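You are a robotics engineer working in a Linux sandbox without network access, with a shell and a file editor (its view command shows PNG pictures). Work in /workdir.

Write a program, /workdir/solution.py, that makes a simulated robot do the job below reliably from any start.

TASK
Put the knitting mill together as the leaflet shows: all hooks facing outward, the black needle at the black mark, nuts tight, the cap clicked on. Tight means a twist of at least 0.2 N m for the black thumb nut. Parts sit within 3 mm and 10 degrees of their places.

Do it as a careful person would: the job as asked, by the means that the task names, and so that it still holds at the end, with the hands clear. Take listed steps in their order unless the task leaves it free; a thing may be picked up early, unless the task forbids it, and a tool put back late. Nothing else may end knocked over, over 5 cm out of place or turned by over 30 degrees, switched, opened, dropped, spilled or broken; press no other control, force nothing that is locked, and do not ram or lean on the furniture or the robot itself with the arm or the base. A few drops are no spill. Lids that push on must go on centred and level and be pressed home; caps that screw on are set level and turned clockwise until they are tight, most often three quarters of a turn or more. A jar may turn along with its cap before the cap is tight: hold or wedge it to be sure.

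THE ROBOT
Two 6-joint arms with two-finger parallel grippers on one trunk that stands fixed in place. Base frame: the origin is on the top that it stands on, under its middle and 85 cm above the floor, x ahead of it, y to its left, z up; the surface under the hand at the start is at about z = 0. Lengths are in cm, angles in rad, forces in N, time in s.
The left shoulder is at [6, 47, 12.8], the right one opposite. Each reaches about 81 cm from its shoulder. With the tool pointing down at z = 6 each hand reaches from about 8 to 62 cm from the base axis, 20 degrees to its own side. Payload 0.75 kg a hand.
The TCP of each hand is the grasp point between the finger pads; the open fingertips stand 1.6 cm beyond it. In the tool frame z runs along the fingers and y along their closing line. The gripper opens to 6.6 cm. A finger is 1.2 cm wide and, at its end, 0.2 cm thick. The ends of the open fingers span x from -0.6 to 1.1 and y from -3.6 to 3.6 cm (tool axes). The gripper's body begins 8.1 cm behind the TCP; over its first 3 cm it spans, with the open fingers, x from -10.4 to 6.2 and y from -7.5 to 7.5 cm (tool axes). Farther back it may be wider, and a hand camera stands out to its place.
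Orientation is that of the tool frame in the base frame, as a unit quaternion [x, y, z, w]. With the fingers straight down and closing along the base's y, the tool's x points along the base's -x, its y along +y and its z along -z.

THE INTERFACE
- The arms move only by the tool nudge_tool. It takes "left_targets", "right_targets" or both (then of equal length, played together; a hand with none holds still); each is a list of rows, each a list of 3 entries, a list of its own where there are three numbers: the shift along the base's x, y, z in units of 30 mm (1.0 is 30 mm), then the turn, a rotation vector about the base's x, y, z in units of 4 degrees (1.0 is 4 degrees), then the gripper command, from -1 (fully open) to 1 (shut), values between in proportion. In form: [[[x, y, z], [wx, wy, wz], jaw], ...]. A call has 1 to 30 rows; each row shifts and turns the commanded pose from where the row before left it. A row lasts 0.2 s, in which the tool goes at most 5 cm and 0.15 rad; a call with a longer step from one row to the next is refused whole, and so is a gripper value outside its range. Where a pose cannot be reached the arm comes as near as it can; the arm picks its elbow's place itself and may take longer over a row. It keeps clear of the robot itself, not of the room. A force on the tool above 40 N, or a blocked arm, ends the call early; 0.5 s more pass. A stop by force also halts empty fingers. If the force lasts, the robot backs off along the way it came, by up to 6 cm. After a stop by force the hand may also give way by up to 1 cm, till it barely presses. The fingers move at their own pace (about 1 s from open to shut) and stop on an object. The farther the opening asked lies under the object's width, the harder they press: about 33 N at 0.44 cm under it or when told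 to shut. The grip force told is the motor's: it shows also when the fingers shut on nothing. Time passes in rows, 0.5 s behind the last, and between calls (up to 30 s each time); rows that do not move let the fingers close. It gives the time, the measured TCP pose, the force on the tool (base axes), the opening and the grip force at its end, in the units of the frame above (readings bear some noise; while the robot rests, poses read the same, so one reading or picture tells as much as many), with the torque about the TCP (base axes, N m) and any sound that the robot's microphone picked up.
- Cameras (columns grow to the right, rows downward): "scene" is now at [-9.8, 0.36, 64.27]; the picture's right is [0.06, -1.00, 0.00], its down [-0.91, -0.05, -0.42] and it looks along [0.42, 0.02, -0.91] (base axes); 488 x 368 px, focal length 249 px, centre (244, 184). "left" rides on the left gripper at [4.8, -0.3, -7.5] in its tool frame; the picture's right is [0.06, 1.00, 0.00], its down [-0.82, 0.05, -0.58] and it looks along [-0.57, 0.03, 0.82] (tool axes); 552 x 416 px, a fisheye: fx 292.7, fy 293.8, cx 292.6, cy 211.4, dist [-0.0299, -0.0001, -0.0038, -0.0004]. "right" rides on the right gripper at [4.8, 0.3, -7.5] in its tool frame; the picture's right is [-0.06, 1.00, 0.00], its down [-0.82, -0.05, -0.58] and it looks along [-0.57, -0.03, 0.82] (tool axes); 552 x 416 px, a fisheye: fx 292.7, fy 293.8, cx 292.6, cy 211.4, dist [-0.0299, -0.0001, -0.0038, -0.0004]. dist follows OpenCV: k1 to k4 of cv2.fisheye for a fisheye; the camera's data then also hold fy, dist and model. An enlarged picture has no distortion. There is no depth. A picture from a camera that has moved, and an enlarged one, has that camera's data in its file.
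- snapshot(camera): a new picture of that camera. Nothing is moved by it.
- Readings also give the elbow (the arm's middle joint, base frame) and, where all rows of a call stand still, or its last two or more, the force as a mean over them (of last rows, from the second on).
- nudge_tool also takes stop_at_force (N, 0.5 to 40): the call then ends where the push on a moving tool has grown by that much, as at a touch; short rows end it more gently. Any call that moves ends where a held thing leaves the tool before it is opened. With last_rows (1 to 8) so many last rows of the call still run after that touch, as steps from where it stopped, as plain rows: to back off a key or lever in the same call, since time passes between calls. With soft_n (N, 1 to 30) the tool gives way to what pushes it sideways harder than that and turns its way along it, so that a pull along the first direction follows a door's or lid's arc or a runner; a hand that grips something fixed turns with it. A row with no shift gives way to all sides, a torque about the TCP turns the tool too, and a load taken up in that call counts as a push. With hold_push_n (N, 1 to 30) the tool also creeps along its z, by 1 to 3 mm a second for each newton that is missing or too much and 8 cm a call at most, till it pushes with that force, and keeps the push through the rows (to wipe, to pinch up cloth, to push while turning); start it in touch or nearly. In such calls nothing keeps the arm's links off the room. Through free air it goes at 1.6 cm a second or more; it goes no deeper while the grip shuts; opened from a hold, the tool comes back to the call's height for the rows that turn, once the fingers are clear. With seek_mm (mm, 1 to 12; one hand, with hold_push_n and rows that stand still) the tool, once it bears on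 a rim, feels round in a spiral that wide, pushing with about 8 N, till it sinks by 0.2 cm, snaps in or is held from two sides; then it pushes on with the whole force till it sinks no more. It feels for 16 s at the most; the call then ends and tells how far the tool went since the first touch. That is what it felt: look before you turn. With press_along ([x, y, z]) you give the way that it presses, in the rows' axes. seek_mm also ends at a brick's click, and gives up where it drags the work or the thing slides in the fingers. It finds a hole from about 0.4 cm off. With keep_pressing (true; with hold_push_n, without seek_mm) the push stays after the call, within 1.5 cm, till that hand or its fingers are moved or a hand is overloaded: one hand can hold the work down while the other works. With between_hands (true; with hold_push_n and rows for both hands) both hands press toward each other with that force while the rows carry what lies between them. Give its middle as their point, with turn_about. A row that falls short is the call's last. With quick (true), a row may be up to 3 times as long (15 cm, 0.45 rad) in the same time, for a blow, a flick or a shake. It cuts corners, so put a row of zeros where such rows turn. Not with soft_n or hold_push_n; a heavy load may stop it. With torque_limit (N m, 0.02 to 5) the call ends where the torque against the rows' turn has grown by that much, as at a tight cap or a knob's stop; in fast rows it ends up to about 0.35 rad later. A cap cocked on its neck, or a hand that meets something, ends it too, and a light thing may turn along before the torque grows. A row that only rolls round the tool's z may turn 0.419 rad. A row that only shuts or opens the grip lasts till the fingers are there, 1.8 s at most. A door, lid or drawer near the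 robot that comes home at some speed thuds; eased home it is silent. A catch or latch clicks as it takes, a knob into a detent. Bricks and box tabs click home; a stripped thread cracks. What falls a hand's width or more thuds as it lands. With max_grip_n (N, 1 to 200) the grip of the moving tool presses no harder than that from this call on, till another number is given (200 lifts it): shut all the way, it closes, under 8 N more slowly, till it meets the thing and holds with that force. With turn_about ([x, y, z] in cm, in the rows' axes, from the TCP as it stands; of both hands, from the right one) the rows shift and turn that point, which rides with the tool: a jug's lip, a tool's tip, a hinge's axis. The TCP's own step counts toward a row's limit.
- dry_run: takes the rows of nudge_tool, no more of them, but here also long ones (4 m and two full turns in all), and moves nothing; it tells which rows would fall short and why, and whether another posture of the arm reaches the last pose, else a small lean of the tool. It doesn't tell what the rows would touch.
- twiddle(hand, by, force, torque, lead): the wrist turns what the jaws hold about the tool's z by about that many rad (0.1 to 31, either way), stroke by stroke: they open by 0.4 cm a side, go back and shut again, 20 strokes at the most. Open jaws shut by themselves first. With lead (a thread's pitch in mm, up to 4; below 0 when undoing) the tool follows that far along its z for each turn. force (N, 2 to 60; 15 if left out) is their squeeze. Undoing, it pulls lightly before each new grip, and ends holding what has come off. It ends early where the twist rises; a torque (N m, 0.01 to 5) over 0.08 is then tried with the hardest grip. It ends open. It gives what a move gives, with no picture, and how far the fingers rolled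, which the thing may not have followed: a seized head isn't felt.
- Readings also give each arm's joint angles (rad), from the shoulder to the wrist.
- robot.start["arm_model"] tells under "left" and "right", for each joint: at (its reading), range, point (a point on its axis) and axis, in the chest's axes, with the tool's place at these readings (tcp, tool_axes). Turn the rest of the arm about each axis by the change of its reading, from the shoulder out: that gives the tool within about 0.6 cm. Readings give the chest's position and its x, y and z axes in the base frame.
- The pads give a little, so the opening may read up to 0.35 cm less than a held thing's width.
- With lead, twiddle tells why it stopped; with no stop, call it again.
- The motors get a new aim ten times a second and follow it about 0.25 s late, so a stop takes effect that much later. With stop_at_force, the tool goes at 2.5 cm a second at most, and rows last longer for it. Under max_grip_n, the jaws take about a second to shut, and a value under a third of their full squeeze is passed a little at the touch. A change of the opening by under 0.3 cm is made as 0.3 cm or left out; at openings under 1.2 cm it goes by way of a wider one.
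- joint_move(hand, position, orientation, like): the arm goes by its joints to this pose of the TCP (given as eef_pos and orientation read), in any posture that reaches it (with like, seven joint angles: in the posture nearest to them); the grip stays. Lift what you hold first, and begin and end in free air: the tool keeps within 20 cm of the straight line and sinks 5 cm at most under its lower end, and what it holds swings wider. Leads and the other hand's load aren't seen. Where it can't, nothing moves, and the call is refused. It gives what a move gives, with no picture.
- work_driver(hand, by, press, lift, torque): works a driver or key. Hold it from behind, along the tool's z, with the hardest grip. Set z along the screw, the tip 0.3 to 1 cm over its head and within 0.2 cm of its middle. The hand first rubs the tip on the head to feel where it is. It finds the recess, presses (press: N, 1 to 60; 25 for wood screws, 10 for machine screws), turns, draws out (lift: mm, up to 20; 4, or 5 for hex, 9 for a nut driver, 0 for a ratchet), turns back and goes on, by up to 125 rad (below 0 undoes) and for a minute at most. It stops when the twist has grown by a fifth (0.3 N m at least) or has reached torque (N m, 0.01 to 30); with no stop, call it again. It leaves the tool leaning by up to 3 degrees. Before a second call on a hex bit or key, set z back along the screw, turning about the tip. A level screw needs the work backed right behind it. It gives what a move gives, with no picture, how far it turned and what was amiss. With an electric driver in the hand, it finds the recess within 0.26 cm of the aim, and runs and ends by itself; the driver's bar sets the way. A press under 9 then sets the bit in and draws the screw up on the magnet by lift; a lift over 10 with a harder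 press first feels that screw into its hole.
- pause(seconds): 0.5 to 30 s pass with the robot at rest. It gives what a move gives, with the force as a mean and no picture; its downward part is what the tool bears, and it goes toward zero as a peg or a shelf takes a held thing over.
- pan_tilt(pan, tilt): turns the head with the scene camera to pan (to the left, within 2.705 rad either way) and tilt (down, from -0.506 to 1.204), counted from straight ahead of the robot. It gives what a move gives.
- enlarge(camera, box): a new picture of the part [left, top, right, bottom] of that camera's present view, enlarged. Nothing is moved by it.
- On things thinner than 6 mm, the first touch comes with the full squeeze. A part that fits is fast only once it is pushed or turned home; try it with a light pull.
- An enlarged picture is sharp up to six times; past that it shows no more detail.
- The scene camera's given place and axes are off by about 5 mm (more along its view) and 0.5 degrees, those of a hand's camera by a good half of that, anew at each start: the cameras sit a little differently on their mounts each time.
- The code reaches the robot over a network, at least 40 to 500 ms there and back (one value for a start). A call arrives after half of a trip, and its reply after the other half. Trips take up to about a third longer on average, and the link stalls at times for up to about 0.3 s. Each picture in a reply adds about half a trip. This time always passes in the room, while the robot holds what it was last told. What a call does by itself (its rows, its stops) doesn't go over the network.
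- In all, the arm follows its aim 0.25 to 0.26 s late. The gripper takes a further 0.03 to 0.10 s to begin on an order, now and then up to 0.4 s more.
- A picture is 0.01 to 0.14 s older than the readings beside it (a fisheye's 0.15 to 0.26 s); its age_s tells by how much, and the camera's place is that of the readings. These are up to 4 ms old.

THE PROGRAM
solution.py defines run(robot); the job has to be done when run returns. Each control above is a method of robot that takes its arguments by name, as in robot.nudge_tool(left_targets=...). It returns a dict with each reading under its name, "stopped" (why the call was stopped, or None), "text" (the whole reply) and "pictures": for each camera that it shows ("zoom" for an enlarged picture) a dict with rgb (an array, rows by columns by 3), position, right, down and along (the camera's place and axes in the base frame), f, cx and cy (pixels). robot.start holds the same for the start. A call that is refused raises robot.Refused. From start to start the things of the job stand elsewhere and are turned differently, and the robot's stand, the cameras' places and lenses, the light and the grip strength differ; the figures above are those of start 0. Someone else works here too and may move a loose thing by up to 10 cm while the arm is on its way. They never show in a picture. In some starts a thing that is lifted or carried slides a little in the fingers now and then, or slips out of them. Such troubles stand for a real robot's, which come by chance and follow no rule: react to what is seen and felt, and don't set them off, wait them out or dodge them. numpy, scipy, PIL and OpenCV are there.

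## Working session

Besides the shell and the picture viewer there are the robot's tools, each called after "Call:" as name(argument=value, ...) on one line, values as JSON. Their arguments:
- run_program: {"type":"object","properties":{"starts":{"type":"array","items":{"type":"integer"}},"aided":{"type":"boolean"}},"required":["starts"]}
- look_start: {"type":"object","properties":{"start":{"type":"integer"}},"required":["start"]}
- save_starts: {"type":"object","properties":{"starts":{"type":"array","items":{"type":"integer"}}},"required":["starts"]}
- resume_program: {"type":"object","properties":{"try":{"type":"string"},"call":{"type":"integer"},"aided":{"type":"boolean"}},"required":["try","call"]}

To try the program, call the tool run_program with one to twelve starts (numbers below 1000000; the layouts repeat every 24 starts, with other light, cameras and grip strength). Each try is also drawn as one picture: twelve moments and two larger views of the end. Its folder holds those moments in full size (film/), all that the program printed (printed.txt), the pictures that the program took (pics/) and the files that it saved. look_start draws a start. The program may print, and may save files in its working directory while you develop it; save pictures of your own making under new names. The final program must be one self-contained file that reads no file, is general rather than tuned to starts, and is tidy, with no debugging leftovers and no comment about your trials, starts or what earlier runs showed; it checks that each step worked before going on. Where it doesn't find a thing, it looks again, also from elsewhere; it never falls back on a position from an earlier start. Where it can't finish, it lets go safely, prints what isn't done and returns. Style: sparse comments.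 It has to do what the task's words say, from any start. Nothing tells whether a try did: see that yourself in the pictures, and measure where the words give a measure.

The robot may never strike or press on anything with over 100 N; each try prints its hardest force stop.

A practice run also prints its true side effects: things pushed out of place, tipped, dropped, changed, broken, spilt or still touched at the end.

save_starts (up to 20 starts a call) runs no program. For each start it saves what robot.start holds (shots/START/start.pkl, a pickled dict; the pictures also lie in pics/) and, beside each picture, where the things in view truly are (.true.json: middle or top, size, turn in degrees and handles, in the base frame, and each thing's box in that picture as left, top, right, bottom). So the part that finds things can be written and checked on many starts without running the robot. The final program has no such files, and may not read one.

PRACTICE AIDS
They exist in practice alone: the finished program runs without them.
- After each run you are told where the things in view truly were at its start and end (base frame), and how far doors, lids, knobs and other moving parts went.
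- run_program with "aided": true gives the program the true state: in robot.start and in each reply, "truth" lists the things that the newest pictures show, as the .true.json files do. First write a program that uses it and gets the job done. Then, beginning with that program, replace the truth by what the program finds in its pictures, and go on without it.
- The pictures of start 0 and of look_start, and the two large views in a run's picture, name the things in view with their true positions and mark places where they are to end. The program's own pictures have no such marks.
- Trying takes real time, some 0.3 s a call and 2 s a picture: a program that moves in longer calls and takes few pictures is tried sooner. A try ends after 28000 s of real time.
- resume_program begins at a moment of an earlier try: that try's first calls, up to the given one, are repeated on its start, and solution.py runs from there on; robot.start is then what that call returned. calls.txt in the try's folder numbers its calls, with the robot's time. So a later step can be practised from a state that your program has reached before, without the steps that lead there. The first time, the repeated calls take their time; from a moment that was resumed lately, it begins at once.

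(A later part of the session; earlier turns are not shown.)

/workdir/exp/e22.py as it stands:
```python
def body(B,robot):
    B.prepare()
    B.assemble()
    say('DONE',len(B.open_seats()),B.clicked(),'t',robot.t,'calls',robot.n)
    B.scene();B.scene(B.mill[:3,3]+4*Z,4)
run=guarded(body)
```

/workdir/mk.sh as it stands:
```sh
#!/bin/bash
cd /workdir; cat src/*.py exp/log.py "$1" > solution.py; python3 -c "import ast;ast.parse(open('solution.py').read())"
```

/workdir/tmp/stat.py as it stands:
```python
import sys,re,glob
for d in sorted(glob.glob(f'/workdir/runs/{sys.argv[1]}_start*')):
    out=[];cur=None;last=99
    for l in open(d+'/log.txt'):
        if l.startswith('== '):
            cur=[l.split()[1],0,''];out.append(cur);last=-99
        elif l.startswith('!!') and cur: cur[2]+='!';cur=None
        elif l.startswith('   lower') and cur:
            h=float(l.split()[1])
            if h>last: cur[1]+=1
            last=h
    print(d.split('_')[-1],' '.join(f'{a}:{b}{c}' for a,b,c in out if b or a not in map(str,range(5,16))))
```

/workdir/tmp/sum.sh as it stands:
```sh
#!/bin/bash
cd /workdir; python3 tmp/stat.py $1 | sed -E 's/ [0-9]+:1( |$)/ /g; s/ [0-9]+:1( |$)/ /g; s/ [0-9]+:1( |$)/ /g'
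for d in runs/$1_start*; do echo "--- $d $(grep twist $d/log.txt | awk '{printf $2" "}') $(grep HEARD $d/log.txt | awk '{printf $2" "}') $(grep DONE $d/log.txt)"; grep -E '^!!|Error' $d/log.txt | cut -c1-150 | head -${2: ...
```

Call:
resume_program(try="055_start20", call=676)

```text
start 20: the program ran to its end; ended at 1296 s after 38 calls; force stops 0; side effects: none; picture: runs/057_start20/film.png
truly, at the start (base frame, cm): yellow gear ring middle [25.5, 34.8, 1.5], turned -19.0 degrees; teal clamp ring middle [24.8, -24.0, 1.4], turned -50.0 degrees; black hook needle middle [11.0, 21.4, 4.5], turned 180.0 degrees; blue hook needle middle [11.0, 17.8, 4.5], turned 180.0 degrees; blue hook needle middle [11.0, 14.2, 4.5], turned 180.0 degrees; blue hook needle middle [11.0, -14.2, 4.5], turned 180.0 degrees; blue hook needle middle [11.0, -17.8, 4.5], turned 180.0 degrees; blue hook needle middle [11.0, -21.4, 4.5], turned 180.0 degrees; blue hook needle middle [11.0, -25.0, 4.5], turned 180.0 degrees; blue hook needle middle [11.0, -28.6, 4.5], turned 180.0 degrees; blue hook needle middle [11.0, -32.2, 4.5], turned 180.0 degrees; blue hook needle middle [11.0, 32.2, 4.5], turned 180.0 degrees; blue hook needle middle [11.0, 28.6, 4.5], turned 180.0 degrees; blue hook needle middle [11.0, 25.0, 4.5], turned 180.0 degrees; white crank wheel middle [10.9, -2.8, 4.2], turned -90.0 degrees; green yarn guide middle [19.6, 14.8, 1.5], turned -74.0 degrees
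truly, at the end (base frame, cm): yellow gear ring middle [23.9, -0.2, 3.0], turned -100.0 degrees; teal clamp ring middle [23.9, -0.2, 4.4], turned -62.0 degrees; black hook needle middle [18.8, -0.1, 8.1], turned 178.0 degrees; blue hook needle middle [26.4, 4.1, 8.1], turned 59.0 degrees; blue hook needle middle [28.3, 2.2, 8.1], turned 29.0 degrees; blue hook needle middle [28.8, -0.4, 8.1], turned -2.0 degrees; blue hook needle middle [28.1, -2.9, 8.1], turned -32.0 degrees; blue hook needle middle [26.2, -4.6, 8.1], turned -62.0 degrees; blue hook needle middle [23.7, -5.3, 8.1], turned -92.0 degrees; blue hook needle middle [21.2, -4.5, 8.1], turned -122.0 degrees; blue hook needle middle [19.4, -2.6, 8.1], turned -152.0 degrees; blue hook needle middle [19.5, 2.5, 8.1], turned 148.0 degrees; blue hook needle middle [21.4, 4.3, 8.1], turned 118.0 degrees; blue hook needle middle [23.9, 4.8, 8.1], turned 88.0 degrees; white crank wheel middle [17.7, -7.1, 5.6], turned -92.0 degrees; green yarn guide middle [30.3, 4.0, 6.6], turned 34.0 degrees
```

```bash
cd /workdir; grep -vE 'review|scene' runs/057_start20/log.txt | cut -c1-170 | head -40; grep -E "in hand|check" runs/0[45]*/log.txt -h -B0 | wc -l; cat > tmp/r3.py <<'E'
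import glob,re,collections
# guide: grasps used and outcomes
C=collections.defaultdict(list)
for f in sorted(glob.glob('runs/04[6-9]*/log.txt')+glob.glob('runs/05*/log.txt')):
    L=open(f).read().split('\n')
    for i,l in enumerate(L):
        m=re.match(r'== 19 green yarn guide (\w+) cost ([\d.]+).*?(staged)? yaw/lean \[\((-?\d+), (\d+)\), \((-?\d+), (\d+)\)\]',l)
        if m:
            out=[]
            for x in L[i+1:i+120]:
                if x.startswith('== ') or x.startswith('# ck'): break
                if 'in hand' in x: out.append(x.split()[2])
                if x.startswith('!!'): out.append(x[:45])
                if 'stuck' in x: out.append('stuck')
            if out: C[(m[1],round(int(m[6])/10)*10,int(m[7]),m[3])].append(' '.join(out))
for k in sorted(C,key=str): print(k,len(C[k]),[c for c in C[k] if len(c)>4][:5],min(c[:4] for c in C[k]))
E
python3 tmp/r3.py | cut -c1-260
```

```text
# ck seat 19 call 676
== 19 green yarn guide left cost 1.94 t 0 call 676  yaw/lean [(179, 50), (124, 40)]
  inspect 0.98 0.75 0.98 [ 1.2  0.3 -1.3 -2.9  0.2 -0.1]
    sink 0.9 [[-1.2, 0.1, 9.3]] [ 0.4  0.2 -0.2]
    sink 0.0 [[-0.0, -0.2, 0.2]] [-0.2 -0.   0. ]
  at grasp [ 0.4 -0.3  0.6 -0.2  0.   0.1]
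  width 0.88 [-0.2 -0.3 -0.1 -0.2  0.1 -0.1]
   [0 wide]
   mill 0.57 n 149 [ 0.9  0.4 -0.4  0.7 -0.7  0.3]
  in hand 0.54 0.26 [-0.5  0.3 -0.2 -0.2  0.2 -0.3] slid 0.67 [ 0.3 24.4  3.1 16.5 -0.3  0.2] width 0.88 odds 13.9
   landmark 3.03 [-0.4 -0.6  0. ]
   [1 landmark]
    sink 0.5 [[-0.7, -0.6, 4.4]] [-0.1 -0.1 -0.3]
    sink 0.0 [[-1.3, -0.3, 0.0]] [-0.2  0.2  0. ]
    sink 0.0 [[-0.5, 0.7, -2.0]] [-0.1 -0.1  0.1]
    sink 0.0 [[-0.4, 0.5, -3.8]] [ 0.  -0.2  0.1]
    sink 0.0 [[0.7, 0.2, -2.5]] [ 0.2 -0.1  0.5]
    sink 0.0 [[0.7, -0.7, -1.5]] [-0.1  0.2 -0.1]
   lower 1.75 [-0.3 -0.1 17.7 -0.2  0.1 -0.1] [0.8, 1.2, 3.8] []
   lower 0.65 [ 0.5 -0.1  6.6  0.1  0.1 -0.3] [2.1, -2.2, 6.7] []
   lower 0.00 [ 0.4 -0.2  0.3  0.1  0.2 -0.3] [1.1, -0.8, 7.2] []
   lower -0.30 [ 0.5 -0.3 -2.1 -0.3 -0.2  0.1] [1.3, -1.4, 8.0] []
   margin [0.37, 0.33, 0.46]
  check 0.78 0.60 0.78 [-0.6  0.1 -1.8  0.3  0.5  0.1]
  track 0.65 [ 0.  -0.1  0.   0.  -0.   0. ]
  rack 0.74 [ 10.8 -22.3] 
  rack 0.66 [10.51 24.05] 
DONE 0 True t 1289.9 calls 712
4955
('left', -140, 0, None) 1 [] 0.83
('left', -140, 60, 'staged') 1 [] 0.93
('left', -150, 0, None) 8 ['0.82 stuck 0.83'] 0.73
('left', -150, 50, 'staged') 8 ['0.86 stuck 0.91'] 0.85
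('left', -150, 60, 'staged') 1 [] 0.96
('left', -60, 40, None) 3 ['0.55 !! the left hand cannot reach [30.6  4.7  9.1', '!! the green yarn guide was missed t 552.1 ca', '!! the green yarn guide is not where it was t'] !! t
('left', -60, 70, None) 1 ['0.92 !! the mill is not where it was t 1258.3 call'] 0.92
('left', 120, 40, None) 6 ['0.59 !! the left hand cannot reach [30.2  6.1  8.7', '0.54 !! the green yarn guide is not on its seat t ', '0.58 !! the green yarn guide is not on its seat t '] 0.54
('left', 180, 20, 'staged') 1 [] 0.96
('left', 30, 15, None) 37 ['0.70 stuck 0.68'] 0.62
('left', 30, 50, 'staged') 28 [] 0.77
('left', 30, 60, 'staged') 4 [] 0.38
('left', 40, 0, 'staged') 1 [] 0.72
('left', 40, 15, None) 3 [] 0.77
('left', 40, 50, 'staged') 2 [] 0.77
('left', 90, 0, 'staged') 1 [] 0.83
('left', 90, 15, 'staged') 1 [] 0.73
('right', -60, 50, 'staged') 2 [] 0.61
('right', 120, 50, None) 1 ['0.82 !! the green yarn guide is not on its seat t '] 0.82
```

```bash
cd /workdir; ./mk.sh exp/e22.py; rm -rf tmp/src_058; cp -r src tmp/src_058; df -h /workdir | tail -1; du -sh runs
```

```text
/dev/vda        252G   17G   65G  21% /
16G	runs
```

Call:
run_program(starts=[68,70,92,94,69,71,108,109,110,111,112,113])

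```text
start 68: the program ran to its end; ended at 1446 s after 748 calls; force stops 0; side effects: none; picture: runs/058_start68/film.png
truly, at the start (base frame, cm): yellow gear ring middle [25.5, 34.8, 1.5], turned -19.0 degrees; teal clamp ring middle [24.8, -24.0, 1.4], turned -50.0 degrees; black hook needle middle [11.0, 21.4, 4.5], turned 180.0 degrees; blue hook needle middle [11.0, 17.8, 4.5], turned 180.0 degrees; blue hook needle middle [11.0, 14.2, 4.5], turned 180.0 degrees; blue hook needle middle [11.0, -14.2, 4.5], turned 180.0 degrees; blue hook needle middle [11.0, -17.8, 4.5], turned 180.0 degrees; blue hook needle middle [11.0, -21.4, 4.5], turned 180.0 degrees; blue hook needle middle [11.0, -25.0, 4.5], turned 180.0 degrees; blue hook needle middle [11.0, -28.6, 4.5], turned 180.0 degrees; blue hook needle middle [11.0, -32.2, 4.5], turned 180.0 degrees; blue hook needle middle [11.0, 32.2, 4.5], turned 180.0 degrees; blue hook needle middle [11.0, 28.6, 4.5], turned 180.0 degrees; blue hook needle middle [11.0, 25.0, 4.5], turned 180.0 degrees; white crank wheel middle [10.9, -2.8, 4.2], turned -90.0 degrees; green yarn guide middle [19.6, 14.8, 1.5], turned -74.0 degrees
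truly, at the end (base frame, cm): yellow gear ring middle [23.8, 0.1, 3.0], turned -101.0 degrees; teal clamp ring middle [23.9, 0.1, 4.4], turned -62.0 degrees; black hook needle middle [18.8, 0.3, 8.1], turned 178.0 degrees; blue hook needle middle [26.5, 4.4, 8.1], turned 58.0 degrees; blue hook needle middle [28.3, 2.5, 8.1], turned 27.0 degrees; blue hook needle middle [28.9, -0.1, 8.1], turned -2.0 degrees; blue hook needle middle [28.1, -2.6, 8.1], turned -32.0 degrees; blue hook needle middle [26.2, -4.4, 8.1], turned -62.0 degrees; blue hook needle middle [23.7, -5.0, 8.1], turned -92.0 degrees; blue hook needle middle [21.2, -4.2, 8.1], turned -123.0 degrees; blue hook needle middle [19.4, -2.3, 8.1], turned -153.0 degrees; blue hook needle middle [19.6, 2.8, 8.1], turned 148.0 degrees; blue hook needle middle [21.5, 4.5, 8.1], turned 118.0 degrees; blue hook needle middle [24.0, 5.1, 8.1], turned 88.0 degrees; white crank wheel middle [17.6, -6.9, 5.6], turned -92.0 degrees; green yarn guide middle [30.3, 4.2, 6.6], turned 33.0 degrees

start 70: the program ran to its end; ended at 1439 s after 805 calls; force stops 0; side effects: none; picture: runs/058_start70/film.png
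truly, at the start (base frame, cm): yellow gear ring middle [28.4, 32.4, 1.5], turned 177.0 degrees; teal clamp ring middle [24.8, -24.0, 1.4], turned -50.0 degrees; blue hook needle middle [11.0, -25.0, 4.5], turned -180.0 degrees; blue hook needle middle [11.0, -28.6, 4.5], turned -180.0 degrees; blue hook needle middle [11.0, -32.2, 4.5], turned -180.0 degrees; blue hook needle middle [11.0, 32.2, 4.5], turned -180.0 degrees; blue hook needle middle [11.0, 28.6, 4.5], turned -180.0 degrees; white crank wheel middle [10.9, -2.8, 4.2], turned -90.0 degrees; green yarn guide middle [40.5, 20.9, 0.6], turned -162.0 degrees; orange row counter middle [5.7, 34.2, 1.0], turned 96.0 degrees; black thumb nut middle [11.1, 9.2, 1.7], turned -90.0 degrees; black thumb nut middle [11.1, 4.0, 1.7], turned -90.0 degrees; eyelet press lever middle [39.5, -48.0, 29.9], turned to -0.0 degrees (shut 0.0, open 50.0); eyelet press ram middle [42.0, -48.0, 10.9], slid to 0.0 (shut 0.0, open 2.2); ball of yarn middle [33.0, 58.0, 3.0], turned 90.0 degrees; yellow t-shirt middle [27.9, -63.1, 3.7], its own corners (two of the hem, then the upper outer ends) [[34.6, -59.8, 0.4], [27.7, -59.6, 0.2], [21.5, -55.8, 0.6], [31.4, -72.1, 0.3]], the middle of its top edge [21.6, -67.6, 0.9], 19% lying open
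truly, at the end (base frame, cm): yellow gear ring middle [23.8, 0.0, 3.0], turned 75.0 degrees; teal clamp ring middle [23.9, -0.1, 4.4], turned -62.0 degrees; black hook needle middle [18.9, 0.1, 8.1], turned 178.0 degrees; blue hook needle middle [26.5, 4.1, 8.1], turned 58.0 degrees; blue hook needle middle [28.3, 2.2, 8.1], turned 28.0 degrees; blue hook needle middle [29.0, -0.2, 8.1], turned -2.0 degrees; blue hook needle middle [28.2, -2.8, 8.1], turned -32.0 degrees; blue hook needle middle [26.3, -4.5, 8.1], turned -62.0 degrees; blue hook needle middle [23.8, -5.2, 8.1], turned -92.0 degrees; blue hook needle middle [21.2, -4.4, 8.1], turned -121.0 degrees; blue hook needle middle [19.5, -2.5, 8.1], turned -152.0 degrees; blue hook needle middle [19.6, 2.6, 8.1], turned 148.0 degrees; blue hook needle middle [21.5, 4.3, 8.1], turned 118.0 degrees; blue hook needle middle [24.1, 4.9, 8.1], turned 88.0 degrees; white crank wheel middle [17.7, -7.0, 5.6], turned -92.0 degrees; green yarn guide middle [30.3, 4.1, 6.5], turned 33.0 degrees
truly, parts that move: eyelet press lever turns from 0 (shut) to 50 (open) degrees: -0 at the start, -0 to -0 on the way, -0 at the end; eyelet press ram slides from 0 (shut) to 22 (open) mm: 0 at the start, 0 to 0 on the way, 0 at the end; label printer print button slides from 0 (shut) to 2 (open) mm: -0 at the start, -0 to -0 on the way, -0 at the end

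start 92: the program ran to its end; ended at 1352 s after 747 calls; force stops 0; side effects: none; picture: runs/058_start92/film.png
truly, at the start (base frame, cm): yellow gear ring middle [25.5, 34.8, 1.5], turned -19.0 degrees; teal clamp ring middle [24.8, -24.0, 1.4], turned -50.0 degrees; black hook needle middle [11.0, 21.4, 4.5], turned 180.0 degrees; blue hook needle middle [11.0, 17.8, 4.5], turned 180.0 degrees; blue hook needle middle [11.0, -28.6, 4.5], turned 180.0 degrees; blue hook needle middle [11.0, -32.2, 4.5], turned 180.0 degrees; blue hook needle middle [11.0, 32.2, 4.5], turned 180.0 degrees; blue hook needle middle [11.0, 28.6, 4.5], turned 180.0 degrees; blue hook needle middle [11.0, 25.0, 4.5], turned 180.0 degrees; white crank wheel middle [10.9, -2.8, 4.2], turned -90.0 degrees; green yarn guide middle [19.6, 14.8, 1.5], turned -74.0 degrees; orange row counter middle [6.1, 23.0, 1.1], turned 74.0 degrees; black thumb nut middle [11.1, 9.2, 1.7], turned -90.0 degrees; black thumb nut middle [11.1, 4.0, 1.7], turned -90.0 degrees; eyelet press lever middle [39.5, -48.0, 29.9], turned to -0.0 degrees (shut 0.0, open 50.0); eyelet press ram middle [42.0, -48.0, 10.9], slid to 0.0 (shut 0.0, open 2.2)
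truly, at the end (base frame, cm): yellow gear ring middle [23.6, 0.1, 3.0], turned -102.0 degrees; teal clamp ring middle [23.8, 0.1, 4.4], turned -62.0 degrees; black hook needle middle [18.7, 0.3, 8.1], turned 178.0 degrees; blue hook needle middle [26.4, 4.4, 8.1], turned 58.0 degrees; blue hook needle middle [28.2, 2.5, 8.1], turned 28.0 degrees; blue hook needle middle [28.8, -0.1, 8.1], turned -2.0 degrees; blue hook needle middle [28.0, -2.6, 8.1], turned -33.0 degrees; blue hook needle middle [26.1, -4.4, 8.1], turned -63.0 degrees; blue hook needle middle [23.6, -4.9, 8.1], turned -93.0 degrees; blue hook needle middle [21.0, -4.2, 8.1], turned -122.0 degrees; blue hook needle middle [19.3, -2.3, 8.1], turned -153.0 degrees; blue hook needle middle [19.5, 2.8, 8.1], turned 148.0 degrees; blue hook needle middle [21.4, 4.6, 8.1], turned 118.0 degrees; blue hook needle middle [23.9, 5.1, 8.1], turned 88.0 degrees; white crank wheel middle [17.4, -6.8, 5.6], turned -93.0 degrees; green yarn guide middle [30.2, 4.2, 6.5], turned 34.0 degrees
truly, parts that move: eyelet press lever turns from 0 (shut) to 50 (open) degrees: -0 at the start, -0 to -0 on the way, -0 at the end; eyelet press ram slides from 0 (shut) to 22 (open) mm: 0 at the start, 0 to 0 on the way, 0 at the end

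start 94: the program ran to its end; ended at 1397 s after 762 calls; force stops 0; side effects: none; picture: runs/058_start94/film.png
truly, at the start (base frame, cm): yellow gear ring middle [28.4, 32.4, 1.5], turned 177.0 degrees; teal clamp ring middle [24.8, -24.0, 1.4], turned -50.0 degrees; black hook needle middle [11.0, 21.4, 4.5], turned -180.0 degrees; blue hook needle middle [11.0, -25.0, 4.5], turned -180.0 degrees; blue hook needle middle [11.0, -28.6, 4.5], turned -180.0 degrees; blue hook needle middle [11.0, -32.2, 4.5], turned -180.0 degrees; blue hook needle middle [11.0, 32.2, 4.5], turned -180.0 degrees; blue hook needle middle [11.0, 28.6, 4.5], turned -180.0 degrees; blue hook needle middle [11.0, 25.0, 4.5], turned -180.0 degrees; white crank wheel middle [10.9, -2.8, 4.2], turned -90.0 degrees; green yarn guide middle [40.5, 20.9, 0.6], turned -162.0 degrees; orange row counter middle [5.7, 34.2, 1.0], turned 96.0 degrees; black thumb nut middle [11.1, 9.2, 1.7], turned -90.0 degrees; black thumb nut middle [11.1, 4.0, 1.7], turned -90.0 degrees; eyelet press lever middle [39.5, -48.0, 29.9], turned to -0.0 degrees (shut 0.0, open 50.0); eyelet press ram middle [42.0, -48.0, 10.9], slid to 0.0 (shut 0.0, open 2.2)
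truly, at the end (base frame, cm): yellow gear ring middle [23.9, 0.0, 3.0], turned 95.0 degrees; teal clamp ring middle [23.8, -0.1, 4.4], turned -62.0 degrees; black hook needle middle [18.7, 0.2, 8.1], turned 178.0 degrees; blue hook needle middle [26.5, 4.3, 8.1], turned 58.0 degrees; blue hook needle middle [28.3, 2.4, 8.1], turned 28.0 degrees; blue hook needle middle [28.8, -0.2, 8.1], turned -2.0 degrees; blue hook needle middle [28.1, -2.7, 8.1], turned -32.0 degrees; blue hook needle middle [26.2, -4.4, 8.1], turned -62.0 degrees; blue hook needle middle [23.7, -5.0, 8.1], turned -92.0 degrees; blue hook needle middle [21.2, -4.3, 8.1], turned -121.0 degrees; blue hook needle middle [19.4, -2.4, 8.1], turned -152.0 degrees; blue hook needle middle [19.5, 2.7, 8.1], turned 148.0 degrees; blue hook needle middle [21.4, 4.4, 8.1], turned 118.0 degrees; blue hook needle middle [23.9, 5.1, 8.1], turned 88.0 degrees; white crank wheel middle [17.6, -7.0, 5.6], turned -95.0 degrees; green yarn guide middle [30.2, 4.2, 6.6], turned 33.0 degrees
truly, parts that move: eyelet press lever turns from 0 (shut) to 50 (open) degrees: -0 at the start, -0 to -0 on the way, -0 at the end; eyelet press ram slides from 0 (shut) to 22 (open) mm: 0 at the start, 0 to 0 on the way, 0 at the end

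start 69: the program ran to its end; ended at 1481 s after 742 calls; force stops 0; side effects: none; picture: runs/058_start69/film.png
truly, at the start (base frame, cm): yellow gear ring middle [23.6, 37.7, 1.3], turned -101.0 degrees; teal clamp ring middle [24.8, -24.0, 1.4], turned -50.0 degrees; black hook needle middle [11.0, 21.4, 4.5], turned -180.0 degrees; blue hook needle middle [11.0, 17.8, 4.5], turned -180.0 degrees; blue hook needle middle [11.0, 14.2, 4.5], turned -180.0 degrees; blue hook needle middle [11.0, -14.2, 4.5], turned -180.0 degrees; blue hook needle middle [11.0, -17.8, 4.5], turned -180.0 degrees; blue hook needle middle [11.0, -21.4, 4.5], turned -180.0 degrees; blue hook needle middle [11.0, -25.0, 4.5], turned -180.0 degrees; blue hook needle middle [11.0, -28.6, 4.5], turned -180.0 degrees; blue hook needle middle [11.0, -32.2, 4.5], turned -180.0 degrees; blue hook needle middle [11.0, 32.2, 4.5], turned -180.0 degrees; blue hook needle middle [11.0, 28.6, 4.5], turned -180.0 degrees; blue hook needle middle [11.0, 25.0, 4.5], turned -180.0 degrees; white crank wheel middle [10.9, -2.8, 4.2], turned -90.0 degrees; green yarn guide middle [28.3, 18.5, 1.5], turned 116.0 degrees
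truly, at the end (base frame, cm): yellow gear ring middle [23.7, 0.1, 3.0], turned 176.0 degrees; teal clamp ring middle [23.7, 0.0, 4.4], turned -62.0 degrees; black hook needle middle [18.6, 0.3, 8.1], turned 178.0 degrees; blue hook needle middle [26.3, 4.3, 8.1], turned 58.0 degrees; blue hook needle middle [28.1, 2.4, 8.1], turned 28.0 degrees; blue hook needle middle [28.7, -0.1, 8.1], turned -2.0 degrees; blue hook needle middle [27.9, -2.6, 8.1], turned -32.0 degrees; blue hook needle middle [25.9, -4.4, 8.1], turned -63.0 degrees; blue hook needle middle [23.5, -5.0, 8.1], turned -93.0 degrees; blue hook needle middle [21.0, -4.2, 8.1], turned -122.0 degrees; blue hook needle middle [19.2, -2.3, 8.1], turned -153.0 degrees; blue hook needle middle [19.4, 2.8, 8.1], turned 147.0 degrees; blue hook needle middle [21.3, 4.6, 8.1], turned 115.0 degrees; blue hook needle middle [23.8, 5.1, 8.1], turned 88.0 degrees; white crank wheel middle [17.3, -6.8, 5.6], turned -93.0 degrees; green yarn guide middle [30.2, 4.2, 6.6], turned 32.0 degrees

start 71: the program ran to its end; ended at 1171 s after 700 calls; force stops 0; side effects: none; picture: runs/058_start71/film.png
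truly, at the start (base frame, cm): yellow gear ring middle [31.7, 34.1, 1.3], turned 120.0 degrees; teal clamp ring middle [24.8, -24.0, 1.4], turned -50.0 degrees; black hook needle middle [11.0, 21.4, 4.5], turned -180.0 degrees; blue hook needle middle [11.0, 17.8, 4.5], turned -180.0 degrees; blue hook needle middle [11.0, 14.2, 4.5], turned -180.0 degrees; blue hook needle middle [11.0, -14.2, 4.5], turned -180.0 degrees; blue hook needle middle [11.0, -25.0, 4.5], turned -180.0 degrees; blue hook needle middle [11.0, -28.6, 4.5], turned -180.0 degrees; blue hook needle middle [11.0, -32.2, 4.5], turned -180.0 degrees; blue hook needle middle [11.0, 32.2, 4.5], turned -180.0 degrees; blue hook needle middle [11.0, 28.6, 4.5], turned -180.0 degrees; blue hook needle middle [11.0, 25.0, 4.5], turned -180.0 degrees; white crank wheel middle [10.9, -2.8, 4.2], turned -90.0 degrees; green yarn guide middle [34.5, 20.7, 1.1], turned 26.0 degrees; orange row counter middle [15.3, 19.7, 2.0], turned -2.0 degrees; black thumb nut middle [11.1, 9.2, 1.7], turned -90.0 degrees
truly, at the end (base frame, cm): yellow gear ring middle [23.9, 0.1, 3.0], turned 120.0 degrees; teal clamp ring middle [23.9, 0.1, 4.4], turned -61.0 degrees; black hook needle middle [18.9, 0.3, 8.1], turned 179.0 degrees; blue hook needle middle [26.5, 4.5, 8.1], turned 59.0 degrees; blue hook needle middle [28.3, 2.6, 8.1], turned 29.0 degrees; blue hook needle middle [29.0, 0.1, 8.1], turned -1.0 degrees; blue hook needle middle [28.3, -2.4, 8.1], turned -31.0 degrees; blue hook needle middle [26.4, -4.2, 8.1], turned -61.0 degrees; blue hook needle middle [23.9, -4.9, 8.1], turned -91.0 degrees; blue hook needle middle [21.4, -4.2, 8.1], turned -121.0 degrees; blue hook needle middle [19.5, -2.3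, 8.1], turned -151.0 degrees; blue hook needle middle [19.6, 2.7, 8.1], turned 149.0 degrees; blue hook needle middle [21.5, 4.6, 8.1], turned 119.0 degrees; blue hook needle middle [24.0, 5.3, 8.1], turned 89.0 degrees; white crank wheel middle [17.9, -6.8, 5.6], turned -92.0 degrees; green yarn guide middle [30.4, 4.5, 6.6], turned 34.0 degrees
truly, parts that move: eyelet press lever turns from 0 (shut) to 50 (open) degrees: -0 at the start, -0 to -0 on the way, -0 at the end

start 108: the program ran to its end; ended at 1220 s after 674 calls; force stops 0; side effects: none; picture: runs/058_start108/film.png
truly, at the start (base frame, cm): yellow gear ring middle [31.5, 31.3, 1.4], turned 103.0 degrees; teal clamp ring middle [24.8, -24.0, 1.4], turned -50.0 degrees; black hook needle middle [11.0, 21.4, 4.5], turned 180.0 degrees; blue hook needle middle [11.0, 17.8, 4.5], turned 180.0 degrees; blue hook needle middle [11.0, 14.2, 4.5], turned 180.0 degrees; blue hook needle middle [11.0, -14.2, 4.5], turned 180.0 degrees; blue hook needle middle [11.0, -17.8, 4.5], turned 180.0 degrees; blue hook needle middle [11.0, -21.4, 4.5], turned 180.0 degrees; blue hook needle middle [11.0, -25.0, 4.5], turned 180.0 degrees; blue hook needle middle [11.0, -28.6, 4.5], turned 180.0 degrees; blue hook needle middle [11.0, -32.2, 4.5], turned 180.0 degrees; blue hook needle middle [11.0, 32.2, 4.5], turned 180.0 degrees; blue hook needle middle [11.0, 28.6, 4.5], turned 180.0 degrees; blue hook needle middle [11.0, 25.0, 4.5], turned 180.0 degrees; white crank wheel middle [10.9, -2.8, 4.2], turned -90.0 degrees; green yarn guide middle [31.5, 15.8, 5.1], turned 180.0 degrees
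truly, at the end (base frame, cm): yellow gear ring middle [23.6, -0.1, 3.0], turned 101.0 degrees; teal clamp ring middle [23.6, -0.1, 4.4], turned -62.0 degrees; black hook needle middle [18.6, 0.0, 8.1], turned 177.0 degrees; blue hook needle middle [26.3, 4.2, 8.1], turned 59.0 degrees; blue hook needle middle [28.0, 2.2, 8.1], turned 28.0 degrees; blue hook needle middle [28.7, -0.3, 8.1], turned -2.0 degrees; blue hook needle middle [27.9, -2.8, 8.1], turned -32.0 degrees; blue hook needle middle [25.9, -4.6, 8.1], turned -62.0 degrees; blue hook needle middle [23.4, -5.2, 8.1], turned -92.0 degrees; blue hook needle middle [20.9, -4.4, 8.1], turned -122.0 degrees; blue hook needle middle [19.2, -2.5, 8.1], turned -152.0 degrees; blue hook needle middle [19.3, 2.5, 8.1], turned 148.0 degrees; blue hook needle middle [21.2, 4.4, 8.1], turned 118.0 degrees; blue hook needle middle [23.8, 4.9, 8.1], turned 88.0 degrees; white crank wheel middle [17.4, -7.0, 5.6], turned -92.0 degrees; green yarn guide middle [29.9, 4.0, 6.5], turned 33.0 degrees

start 109: the program ran to its end; ended at 1293 s after 706 calls; force stops 0; side effects: none; picture: runs/058_start109/film.png
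truly, at the start (base frame, cm): yellow gear ring middle [21.2, 31.2, 1.6], turned -9.0 degrees; teal clamp ring middle [24.8, -24.0, 1.4], turned -50.0 degrees; black hook needle middle [11.0, 21.4, 4.5], turned -180.0 degrees; blue hook needle middle [11.0, 17.8, 4.5], turned -180.0 degrees; blue hook needle middle [11.0, 14.2, 4.5], turned -180.0 degrees; blue hook needle middle [11.0, -14.2, 4.5], turned -180.0 degrees; blue hook needle middle [11.0, -17.8, 4.5], turned -180.0 degrees; blue hook needle middle [11.0, -21.4, 4.5], turned -180.0 degrees; blue hook needle middle [11.0, -25.0, 4.5], turned -180.0 degrees; blue hook needle middle [11.0, -28.6, 4.5], turned -180.0 degrees; blue hook needle middle [11.0, -32.2, 4.5], turned -180.0 degrees; blue hook needle middle [11.0, 32.2, 4.5], turned -180.0 degrees; blue hook needle middle [11.0, 28.6, 4.5], turned -180.0 degrees; blue hook needle middle [11.0, 25.0, 4.5], turned -180.0 degrees; white crank wheel middle [10.9, -2.8, 4.2], turned -90.0 degrees; green yarn guide middle [36.1, 24.4, 1.1], turned -69.0 degrees
truly, at the end (base frame, cm): yellow gear ring middle [23.7, 0.3, 3.0], turned 10.0 degrees; teal clamp ring middle [23.7, 0.3, 4.4], turned -62.0 degrees; black hook needle middle [18.6, 0.4, 8.1], turned 178.0 degrees; blue hook needle middle [26.3, 4.6, 8.1], turned 58.0 degrees; blue hook needle middle [28.1, 2.6, 8.1], turned 28.0 degrees; blue hook needle middle [28.7, 0.2, 8.1], turned -2.0 degrees; blue hook needle middle [27.9, -2.4, 8.1], turned -32.0 degrees; blue hook needle middle [26.0, -4.2, 8.1], turned -62.0 degrees; blue hook needle middle [23.5, -4.8, 8.1], turned -92.0 degrees; blue hook needle middle [21.0, -4.0, 8.1], turned -122.0 degrees; blue hook needle middle [19.1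, -2.1, 8.1], turned -152.0 degrees; blue hook needle middle [19.3, 2.9, 8.1], turned 148.0 degrees; blue hook needle middle [21.2, 4.7, 8.1], turned 118.0 degrees; blue hook needle middle [23.8, 5.3, 8.1], turned 88.0 degrees; white crank wheel middle [17.3, -6.6, 5.6], turned -93.0 degrees; green yarn guide middle [30.0, 4.5, 6.6], turned 33.0 degrees

start 110: the program ran to its end; ended at 1198 s after 735 calls; force stops 0; side effects: none; picture: runs/058_start110/film.png
truly, at the start (base frame, cm): yellow gear ring middle [34.6, 27.7, 1.5], turned 45.0 degrees; teal clamp ring middle [24.8, -24.0, 1.4], turned -50.0 degrees; black hook needle middle [11.0, 21.4, 4.5], turned -180.0 degrees; blue hook needle middle [11.0, 17.8, 4.5], turned -180.0 degrees; blue hook needle middle [11.0, 14.2, 4.5], turned -180.0 degrees; blue hook needle middle [11.0, -14.2, 4.5], turned -180.0 degrees; blue hook needle middle [11.0, -17.8, 4.5], turned -180.0 degrees; blue hook needle middle [11.0, -21.4, 4.5], turned -180.0 degrees; blue hook needle middle [11.0, -25.0, 4.5], turned -180.0 degrees; blue hook needle middle [11.0, -28.6, 4.5], turned -180.0 degrees; blue hook needle middle [11.0, -32.2, 4.5], turned -180.0 degrees; blue hook needle middle [11.0, 32.2, 4.5], turned -180.0 degrees; blue hook needle middle [11.0, 28.6, 4.5], turned -180.0 degrees; blue hook needle middle [11.0, 25.0, 4.5], turned -180.0 degrees; white crank wheel middle [10.9, -2.8, 4.2], turned -90.0 degrees; green yarn guide middle [21.5, 22.9, 1.5], turned 38.0 degrees
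truly, at the end (base frame, cm): yellow gear ring middle [23.7, 0.2, 3.0], turned 42.0 degrees; teal clamp ring middle [23.7, 0.3, 4.4], turned -62.0 degrees; black hook needle middle [18.6, 0.4, 8.1], turned 178.0 degrees; blue hook needle middle [26.3, 4.6, 8.1], turned 58.0 degrees; blue hook needle middle [28.1, 2.6, 8.1], turned 27.0 degrees; blue hook needle middle [28.7, 0.1, 8.1], turned -2.0 degrees; blue hook needle middle [27.9, -2.4, 8.1], turned -32.0 degrees; blue hook needle middle [26.0, -4.2, 8.1], turned -63.0 degrees; blue hook needle middle [23.4, -4.8, 8.1], turned -92.0 degrees; blue hook needle middle [21.0, -4.0, 8.1], turned -122.0 degrees; blue hook needle middle [19.1, -2.1, 8.1], turned -152.0 degrees; blue hook needle middle [19.3, 3.0, 8.1], turned 148.0 degrees; blue hook needle middle [21.3, 4.7, 8.1], turned 118.0 degrees; blue hook needle middle [23.9, 5.3, 8.1], turned 88.0 degrees; white crank wheel middle [17.4, -6.6, 5.6], turned -92.0 degrees; green yarn guide middle [30.2, 4.4, 6.6], turned 33.0 degrees

start 111: the program ran to its end; ended at 416 s after 202 calls; force stops 0; side effects: none; picture: runs/058_start111/film.png
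truly, at the start (base frame, cm): yellow gear ring middle [23.1, 29.5, 1.6], turned 165.0 degrees; teal clamp ring middle [24.8, -24.0, 1.4], turned -50.0 degrees; black hook needle middle [11.0, 21.4, 4.5], turned -180.0 degrees; blue hook needle middle [11.0, 17.8, 4.5], turned -180.0 degrees; blue hook needle middle [11.0, 14.2, 4.5], turned -180.0 degrees; blue hook needle middle [11.0, -14.2, 4.5], turned -180.0 degrees; blue hook needle middle [11.0, -17.8, 4.5], turned -180.0 degrees; blue hook needle middle [11.0, -21.4, 4.5], turned -180.0 degrees; blue hook needle middle [11.0, -25.0, 4.5], turned -180.0 degrees; blue hook needle middle [11.0, -28.6, 4.5], turned -180.0 degrees; blue hook needle middle [11.0, -32.2, 4.5], turned -180.0 degrees; blue hook needle middle [11.0, 32.2, 4.5], turned -180.0 degrees; blue hook needle middle [11.0, 28.6, 4.5], turned -180.0 degrees; blue hook needle middle [11.0, 25.0, 4.5], turned -180.0 degrees; white crank wheel middle [10.9, -2.8, 4.2], turned -90.0 degrees; green yarn guide middle [35.6, 24.7, 1.3], turned 113.0 degrees
truly, at the end (base frame, cm): yellow gear ring middle [24.1, 0.0, 3.0], turned -175.0 degrees; teal clamp ring middle [24.2, -14.3, 4.8], turned -50.0 degrees; black hook needle middle [11.0, 21.4, 4.5], turned -180.0 degrees; blue hook needle middle [11.0, 17.8, 4.5], turned -180.0 degrees; blue hook needle middle [11.0, 14.2, 4.5], turned -180.0 degrees; blue hook needle middle [11.0, -14.2, 4.5], turned -180.0 degrees; blue hook needle middle [11.0, -17.8, 4.5], turned -180.0 degrees; blue hook needle middle [11.0, -21.4, 4.5], turned -180.0 degrees; blue hook needle middle [11.0, -25.0, 4.5], turned -180.0 degrees; blue hook needle middle [11.0, -28.6, 4.5], turned -180.0 degrees; blue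 hook needle middle [11.0, -32.2, 4.5], turned -180.0 degrees; blue hook needle middle [11.0, 32.2, 4.5], turned -180.0 degrees; blue hook needle middle [11.0, 28.6, 4.5], turned -180.0 degrees; blue hook needle middle [11.0, 25.0, 4.5], turned -180.0 degrees; white crank wheel middle [10.9, -2.8, 4.2], turned -90.0 degrees; green yarn guide middle [35.6, 24.7, 1.3], turned 113.0 degrees
Traceback (most recent call last):
  File "solution.py", line 2009, in run
    try: body(B,robot)
         ~~~~^^^^^^^^^
  File "solution.py", line 2041, in body
    B.assemble()
    ~~~~~~~~~~^^
  File "solution.py", line 1942, in assemble
    raise Trouble(f"the {seat.part.name} could not be fitted")
<run_path>.Trouble: the teal clamp ring could not be fitted

start 112: the program ran to its end; ended at 1452 s after 881 calls; force stops 0; side effects: none; picture: runs/058_start112/film.png
truly, at the start (base frame, cm): yellow gear ring middle [24.8, 32.2, 1.6], turned 166.0 degrees; teal clamp ring middle [24.8, -24.0, 1.4], turned -50.0 degrees; black hook needle middle [11.0, 21.4, 4.5], turned -180.0 degrees; blue hook needle middle [11.0, 17.8, 4.5], turned -180.0 degrees; blue hook needle middle [11.0, 14.2, 4.5], turned -180.0 degrees; blue hook needle middle [11.0, -14.2, 4.5], turned -180.0 degrees; blue hook needle middle [11.0, -17.8, 4.5], turned -180.0 degrees; blue hook needle middle [11.0, -21.4, 4.5], turned -180.0 degrees; blue hook needle middle [11.0, -25.0, 4.5], turned -180.0 degrees; blue hook needle middle [11.0, -28.6, 4.5], turned -180.0 degrees; blue hook needle middle [11.0, -32.2, 4.5], turned -180.0 degrees; blue hook needle middle [11.0, 32.2, 4.5], turned -180.0 degrees; blue hook needle middle [11.0, 28.6, 4.5], turned -180.0 degrees; blue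 hook needle middle [11.0, 25.0, 4.5], turned -180.0 degrees; white crank wheel middle [10.9, -2.8, 4.2], turned -90.0 degrees; green yarn guide middle [36.8, 16.2, 1.2], turned -38.0 degrees
truly, at the end (base frame, cm): yellow gear ring middle [23.8, 0.3, 3.0], turned 83.0 degrees; teal clamp ring middle [23.9, 0.2, 4.4], turned -62.0 degrees; black hook needle middle [18.8, 0.5, 8.1], turned 178.0 degrees; blue hook needle middle [26.6, 4.5, 8.1], turned 58.0 degrees; blue hook needle middle [28.4, 2.6, 8.1], turned 27.0 degrees; blue hook needle middle [28.9, 0.1, 8.1], turned -2.0 degrees; blue hook needle middle [28.2, -2.4, 8.1], turned -32.0 degrees; blue hook needle middle [26.2, -4.2, 8.1], turned -63.0 degrees; blue hook needle middle [23.7, -4.8, 8.1], turned -92.0 degrees; blue hook needle middle [21.2, -4.0, 8.1], turned -122.0 degrees; blue hook needle middle [19.5, -2.0, 8.1], turned -152.0 degrees; blue hook needle middle [19.6, 3.0, 8.1], turned 148.0 degrees; blue hook needle middle [21.6, 4.7, 8.1], turned 118.0 degrees; blue hook needle middle [24.1, 5.3, 8.1], turned 88.0 degrees; white crank wheel middle [17.6, -6.6, 5.6], turned -92.0 degrees; green yarn guide middle [30.4, 4.4, 6.6], turned 33.0 degrees

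start 113: the program ran to its end; ended at 1194 s after 710 calls; force stops 0; side effects: none; picture: runs/058_start113/film.png
truly, at the start (base frame, cm): yellow gear ring middle [23.0, 32.1, 1.6], turned -143.0 degrees; teal clamp ring middle [24.8, -24.0, 1.4], turned -50.0 degrees; black hook needle middle [11.0, 21.4, 4.5], turned 180.0 degrees; blue hook needle middle [11.0, 17.8, 4.5], turned 180.0 degrees; blue hook needle middle [11.0, -17.8, 4.5], turned 180.0 degrees; blue hook needle middle [11.0, -21.4, 4.5], turned 180.0 degrees; blue hook needle middle [11.0, -25.0, 4.5], turned 180.0 degrees; blue hook needle middle [11.0, -28.6, 4.5], turned 180.0 degrees; blue hook needle middle [11.0, -32.2, 4.5], turned 180.0 degrees; blue hook needle middle [11.0, 32.2, 4.5], turned 180.0 degrees; blue hook needle middle [11.0, 28.6, 4.5], turned 180.0 degrees; blue hook needle middle [11.0, 25.0, 4.5], turned 180.0 degrees; white crank wheel middle [10.9, -2.8, 4.2], turned -90.0 degrees; green yarn guide middle [22.9, 19.0, 1.5], turned 59.0 degrees; orange row counter middle [-0.1, 24.0, 1.1], turned -167.0 degrees; black thumb nut middle [11.1, 9.2, 1.7], turned -90.0 degrees
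truly, at the end (base frame, cm): yellow gear ring middle [23.8, -0.1, 3.0], turned -125.0 degrees; teal clamp ring middle [23.8, -0.1, 4.4], turned -62.0 degrees; black hook needle middle [18.7, 0.0, 8.1], turned 178.0 degrees; blue hook needle middle [26.4, 4.2, 8.1], turned 58.0 degrees; blue hook needle middle [28.2, 2.3, 8.1], turned 29.0 degrees; blue hook needle middle [28.8, -0.3, 8.1], turned -2.0 degrees; blue hook needle middle [28.0, -2.8, 8.1], turned -32.0 degrees; blue hook needle middle [26.1, -4.6, 8.1], turned -63.0 degrees; blue hook needle middle [23.6, -5.2, 8.1], turned -91.0 degrees; blue hook needle middle [21.1, -4.4, 8.1], turned -122.0 degrees; blue hook needle middle [19.3, -2.6, 8.1], turned -152.0 degrees; blue hook needle middle [19.5, 2.6, 8.1], turned 148.0 degrees; blue hook needle middle [21.4, 4.4, 8.1], turned 118.0 degrees; blue hook needle middle [23.9, 5.0, 8.1], turned 88.0 degrees; white crank wheel middle [17.5, -7.1, 5.6], turned -92.0 degrees; green yarn guide middle [30.2, 4.1, 6.6], turned 33.0 degrees
```

```bash
cd /workdir; tmp/sum.sh 058 6; grep -vE 'sink|review' runs/058_start111/log.txt | awk '/^== 0/{f=1} f' | cut -c1-170 | head -90
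```

```text
start108 7:1 15:1 
start109 3:2 11:1 19:1 
start110 7:1 9:2 17:1 
start111 1:0! 1:0! 1:0 1:0 1:0! 1:0! 1:0 1:0 1:0! 1:0!
start112 6:2 14:1 19:0 
start113 7:1 15:1 17:0! 
start68 7:1 15:1 19:0! 19:0! 
start69 1:2 9:1 17:1 18:0! 
start70 7:1 10:2 18:0! 18:0 19:0 
start71 1:2 9:1 17:1 
start92 1:3 9:1 17:1 19:0! 19:0! 
start94 7:1 15:1 19:0 
--- runs/058_start108 0.30 0.30  snap  DONE 0 True t 1213.6 calls 672
--- runs/058_start109 0.30 0.33  snap  DONE 0 True t 1286.8 calls 704
--- runs/058_start110 0.30 0.29  snap  DONE 0 True t 1193.3 calls 733
--- runs/058_start111   
!! the right arm was stopped on its way: stopped in row 10 (right hand): the held thing left the tool; the commanded pose is now the measured one t 17
!! the teal clamp ring was missed t 214.8 call 95 [[], []]
!! the teal clamp ring was missed t 264.3 call 120 [[], []]
!! the teal clamp ring was missed t 302.8 call 141 [[], []]
!! the teal clamp ring was missed t 351.7 call 166 [[], []]
!! the teal clamp ring was missed t 389.7 call 187 [[], []]
--- runs/058_start112 0.30 0.26 0.25 0.26  snap  DONE 0 True t 1448.0 calls 879
--- runs/058_start113 0.31 0.31  snap  DONE 0 True t 1189.5 calls 708
!! the red cap is not where it was t 979.7 call 582 [[], []]
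--- runs/058_start68 0.30 0.31  snap  DONE 0 True t 1440.4 calls 746
!! the left arm was stopped on its way: None t 1202.0 call 645 [['left hand out of reach, approached as far as the arm can: row 13 (row 13: the arm wo
!! the right arm was stopped on its way: None t 1281.8 call 674 [[], ['right hand out of reach, approached as far as the arm can: row 12 (row 12: the 
--- runs/058_start69 0.31 0.32  snap  DONE 0 True t 1473.9 calls 740
!! the orange row counter is not where it was t 1308.3 call 657 [[], []]
--- runs/058_start70 0.30 0.30  snap  DONE 0 True t 1434.9 calls 803
!! the orange row counter is not where it was t 1130.3 call 667 [[], []]
--- runs/058_start71 0.31 0.30  snap  DONE 0 True t 1166.2 calls 698
--- runs/058_start92 0.31 0.32  snap  DONE 0 True t 1347.1 calls 745
!! the left arm was stopped on its way: None t 1125.8 call 645 [['left hand out of reach, approached as far as the arm can: row 13 (row 13: the arm wo
!! the right arm was stopped on its way: None t 1199.4 call 672 [[], ['right hand out of reach, approached as far as the arm can: row 12 (row 12: the 
--- runs/058_start94 0.30 0.31  snap  DONE 0 True t 1391.2 calls 760
== 0 yellow gear ring left cost 0.29 t 121.0 call 49  yaw/lean [(-30, 1), (-10, 0)]
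  leaning 0.79 against 0.77
  inspect 0.77 0.42 0.96 [ 1.6  2.3 -0.1  1.1  0.1 -0. ]
  at grasp [ 0.1 -0.3  0.6  0.1  0.1  0.1]
  width 0.88 [-0.5 -0.2 -0.2  0.1  0.2  0.2]
   [26 wide]
   mill 0.57 n 266 [ 0.4  0.  -0.2 -0.1 -0.3  0. ]
  in hand 0.71 0.41 [ 1.2  4.3 -1.1 -0.3 -0.2 -3.8] slid 0.74 [ 0.7  4.1 -2.3 -0.5  0.6 -2.9] width 0.88 odds 4.5
   lower 4.30 [ 0.5 -0.2 43.3 -0.   0.1  0.1] [0.6, -2.5, 4.6] []
   margin []
  check 0.73 0.41 0.85 [0.  0.7 3.7 3.3 1.1 0.1]
# ck seat 1 call 65
== 1 teal clamp ring right cost 0.56 t 149.4 call 65  yaw/lean [(130, 0), (120, 0)]
  leaning 0.81 against 0.81
  inspect 0.81 0.51 0.93 [-3.3 -0.4 -0.4 -0.3  0.4  0.3]
  at grasp [ 0.1 -0.9 -0.4  0.  -0.3  0.1]
  width 2.58 [-0.1 -1.  -0.6  0.  -0.2  0.2]
!! the right arm was stopped on its way: stopped in row 10 (right hand): the held thing left the tool; the commanded pose is now the measured one t 173.4 call 74 [[], ['s
# ck seat 1 call 74
   [27 scene]
   [28 scene]
  track 0.68 [-0.  0.  0.  0.  0. -0.]
   [29 scene]
   [30 scene]
  rack 0.49 [11.01 23.34] uuauuu
   [31 scene]
  rack 0.49 [ 10.85 -23.01] uuuuuu
   [32 scene]
  spot teal clamp ring 0.63 [ 23.97 -14.3    4.49]
   [33 scene]
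  spot white crank wheel 0.89 [10.58 -2.61  3.91]
   [34 scene]
  spot red cap 0.95 [  8.23 -11.03   1.48]
   [35 scene]
  spot orange row counter 0.95 [ 3.3  21.33  0.96]
   [36 scene]
  spot green yarn guide 0.86 [35.03 24.71  1.16]
   [37 scene]
  spot black thumb nut 0.87 [10.72  9.34  1.68]
  spot black thumb nut 0.81 [10.66  4.13  1.82]
teal clamp ring [ 242.5 -143.2   40.9   16.1    8.4   46.6]
white crank wheel [108.9 -27.8   8.8   0.5  -0.2 -89.3]
red cap [  86.3 -112.     8.9   -0.2   -0.3    0.2]
orange row counter [ 35.9 210.7  -0.2  -0.2  -0.  121.9]
green yarn guide [312.5 241.1  19.7 -87.4  55.6 -52. ]
black thumb nut [110.9  91.6   9.   -0.    0.   30.8]
black thumb nut [111.   39.7   9.   -0.2   0.    0.2]
# ck seat 1 call 89
== 1 teal clamp ring right cost 1.21 t 183.9 call 89  yaw/lean [(47, 18), (120, 0)]
  leaning 0.44 against 0.44
  rival 0.46 against 0.45
  inspect 0.45 0.37 0.42 [-3.5  0.1  0.9  0.3  0.4  2. ]
  at grasp [ 0.4 -0.   0.9 -0.3  0.3 -0.1]
  width 0.0 [ 0.3 -0.2  0.7 -0.1  0.4  0.1]
!! the teal clamp ring was missed t 214.8 call 95 [[], []]
# ck seat 1 call 95
   [38 scene]
   [39 scene]
  track 0.69 [-0. -0.  0. -0.  0.  0.]
   [40 scene]
   [41 scene]
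  rack 0.50 [11.01 23.34] uuauuu
   [42 scene]
  rack 0.49 [ 10.85 -23.01] uuuuuu
   [43 scene]
  spot teal clamp ring 0.64 [ 23.96 -14.29   4.51]
   [44 scene]
  spot white crank wheel 0.89 [10.58 -2.6   3.9 ]
   [45 scene]
  spot red cap 0.95 [  8.23 -11.03   1.49]
   [46 scene]
  spot orange row counter 0.95 [ 3.28 21.31  1.01]
   [47 scene]
  spot green yarn guide 0.85 [35.03 24.7   1.17]
   [48 scene]
  spot black thumb nut 0.87 [10.72  9.34  1.69]
  spot black thumb nut 0.81 [10.66  4.13  1.82]
teal clamp ring [ 242.5 -143.1   41.    16.3    8.1   49.2]
white crank wheel [108.8 -27.8   8.8   0.5  -0.2 -89.3]
red cap [  86.3 -112.     8.9   -0.2   -0.3    0.2]
orange row counter [ 35.8 210.7  -0.1  -0.3   0.1 121.9]
green yarn guide [312.3 241.1  19.1 -87.1  55.3 -52.4]
black thumb nut [110.9  91.6   9.   -0.    0.1   1.2]
black thumb nut [111.   39.7   9.   -0.2   0.    0.1]
# ck seat 1 call 110
== 1 teal clamp ring right cost 2.98 t 223.3 call 110  yaw/lean [(49, 18), (-60, 0)]
  leaning 0.74 against 0.50
  rival 0.62 against 0.62
  inspect 0.62 0.50 0.93 [  5.7  12.5  13.7 -29.9  10.1  -5.2]
# ck seat 1 call 112
```

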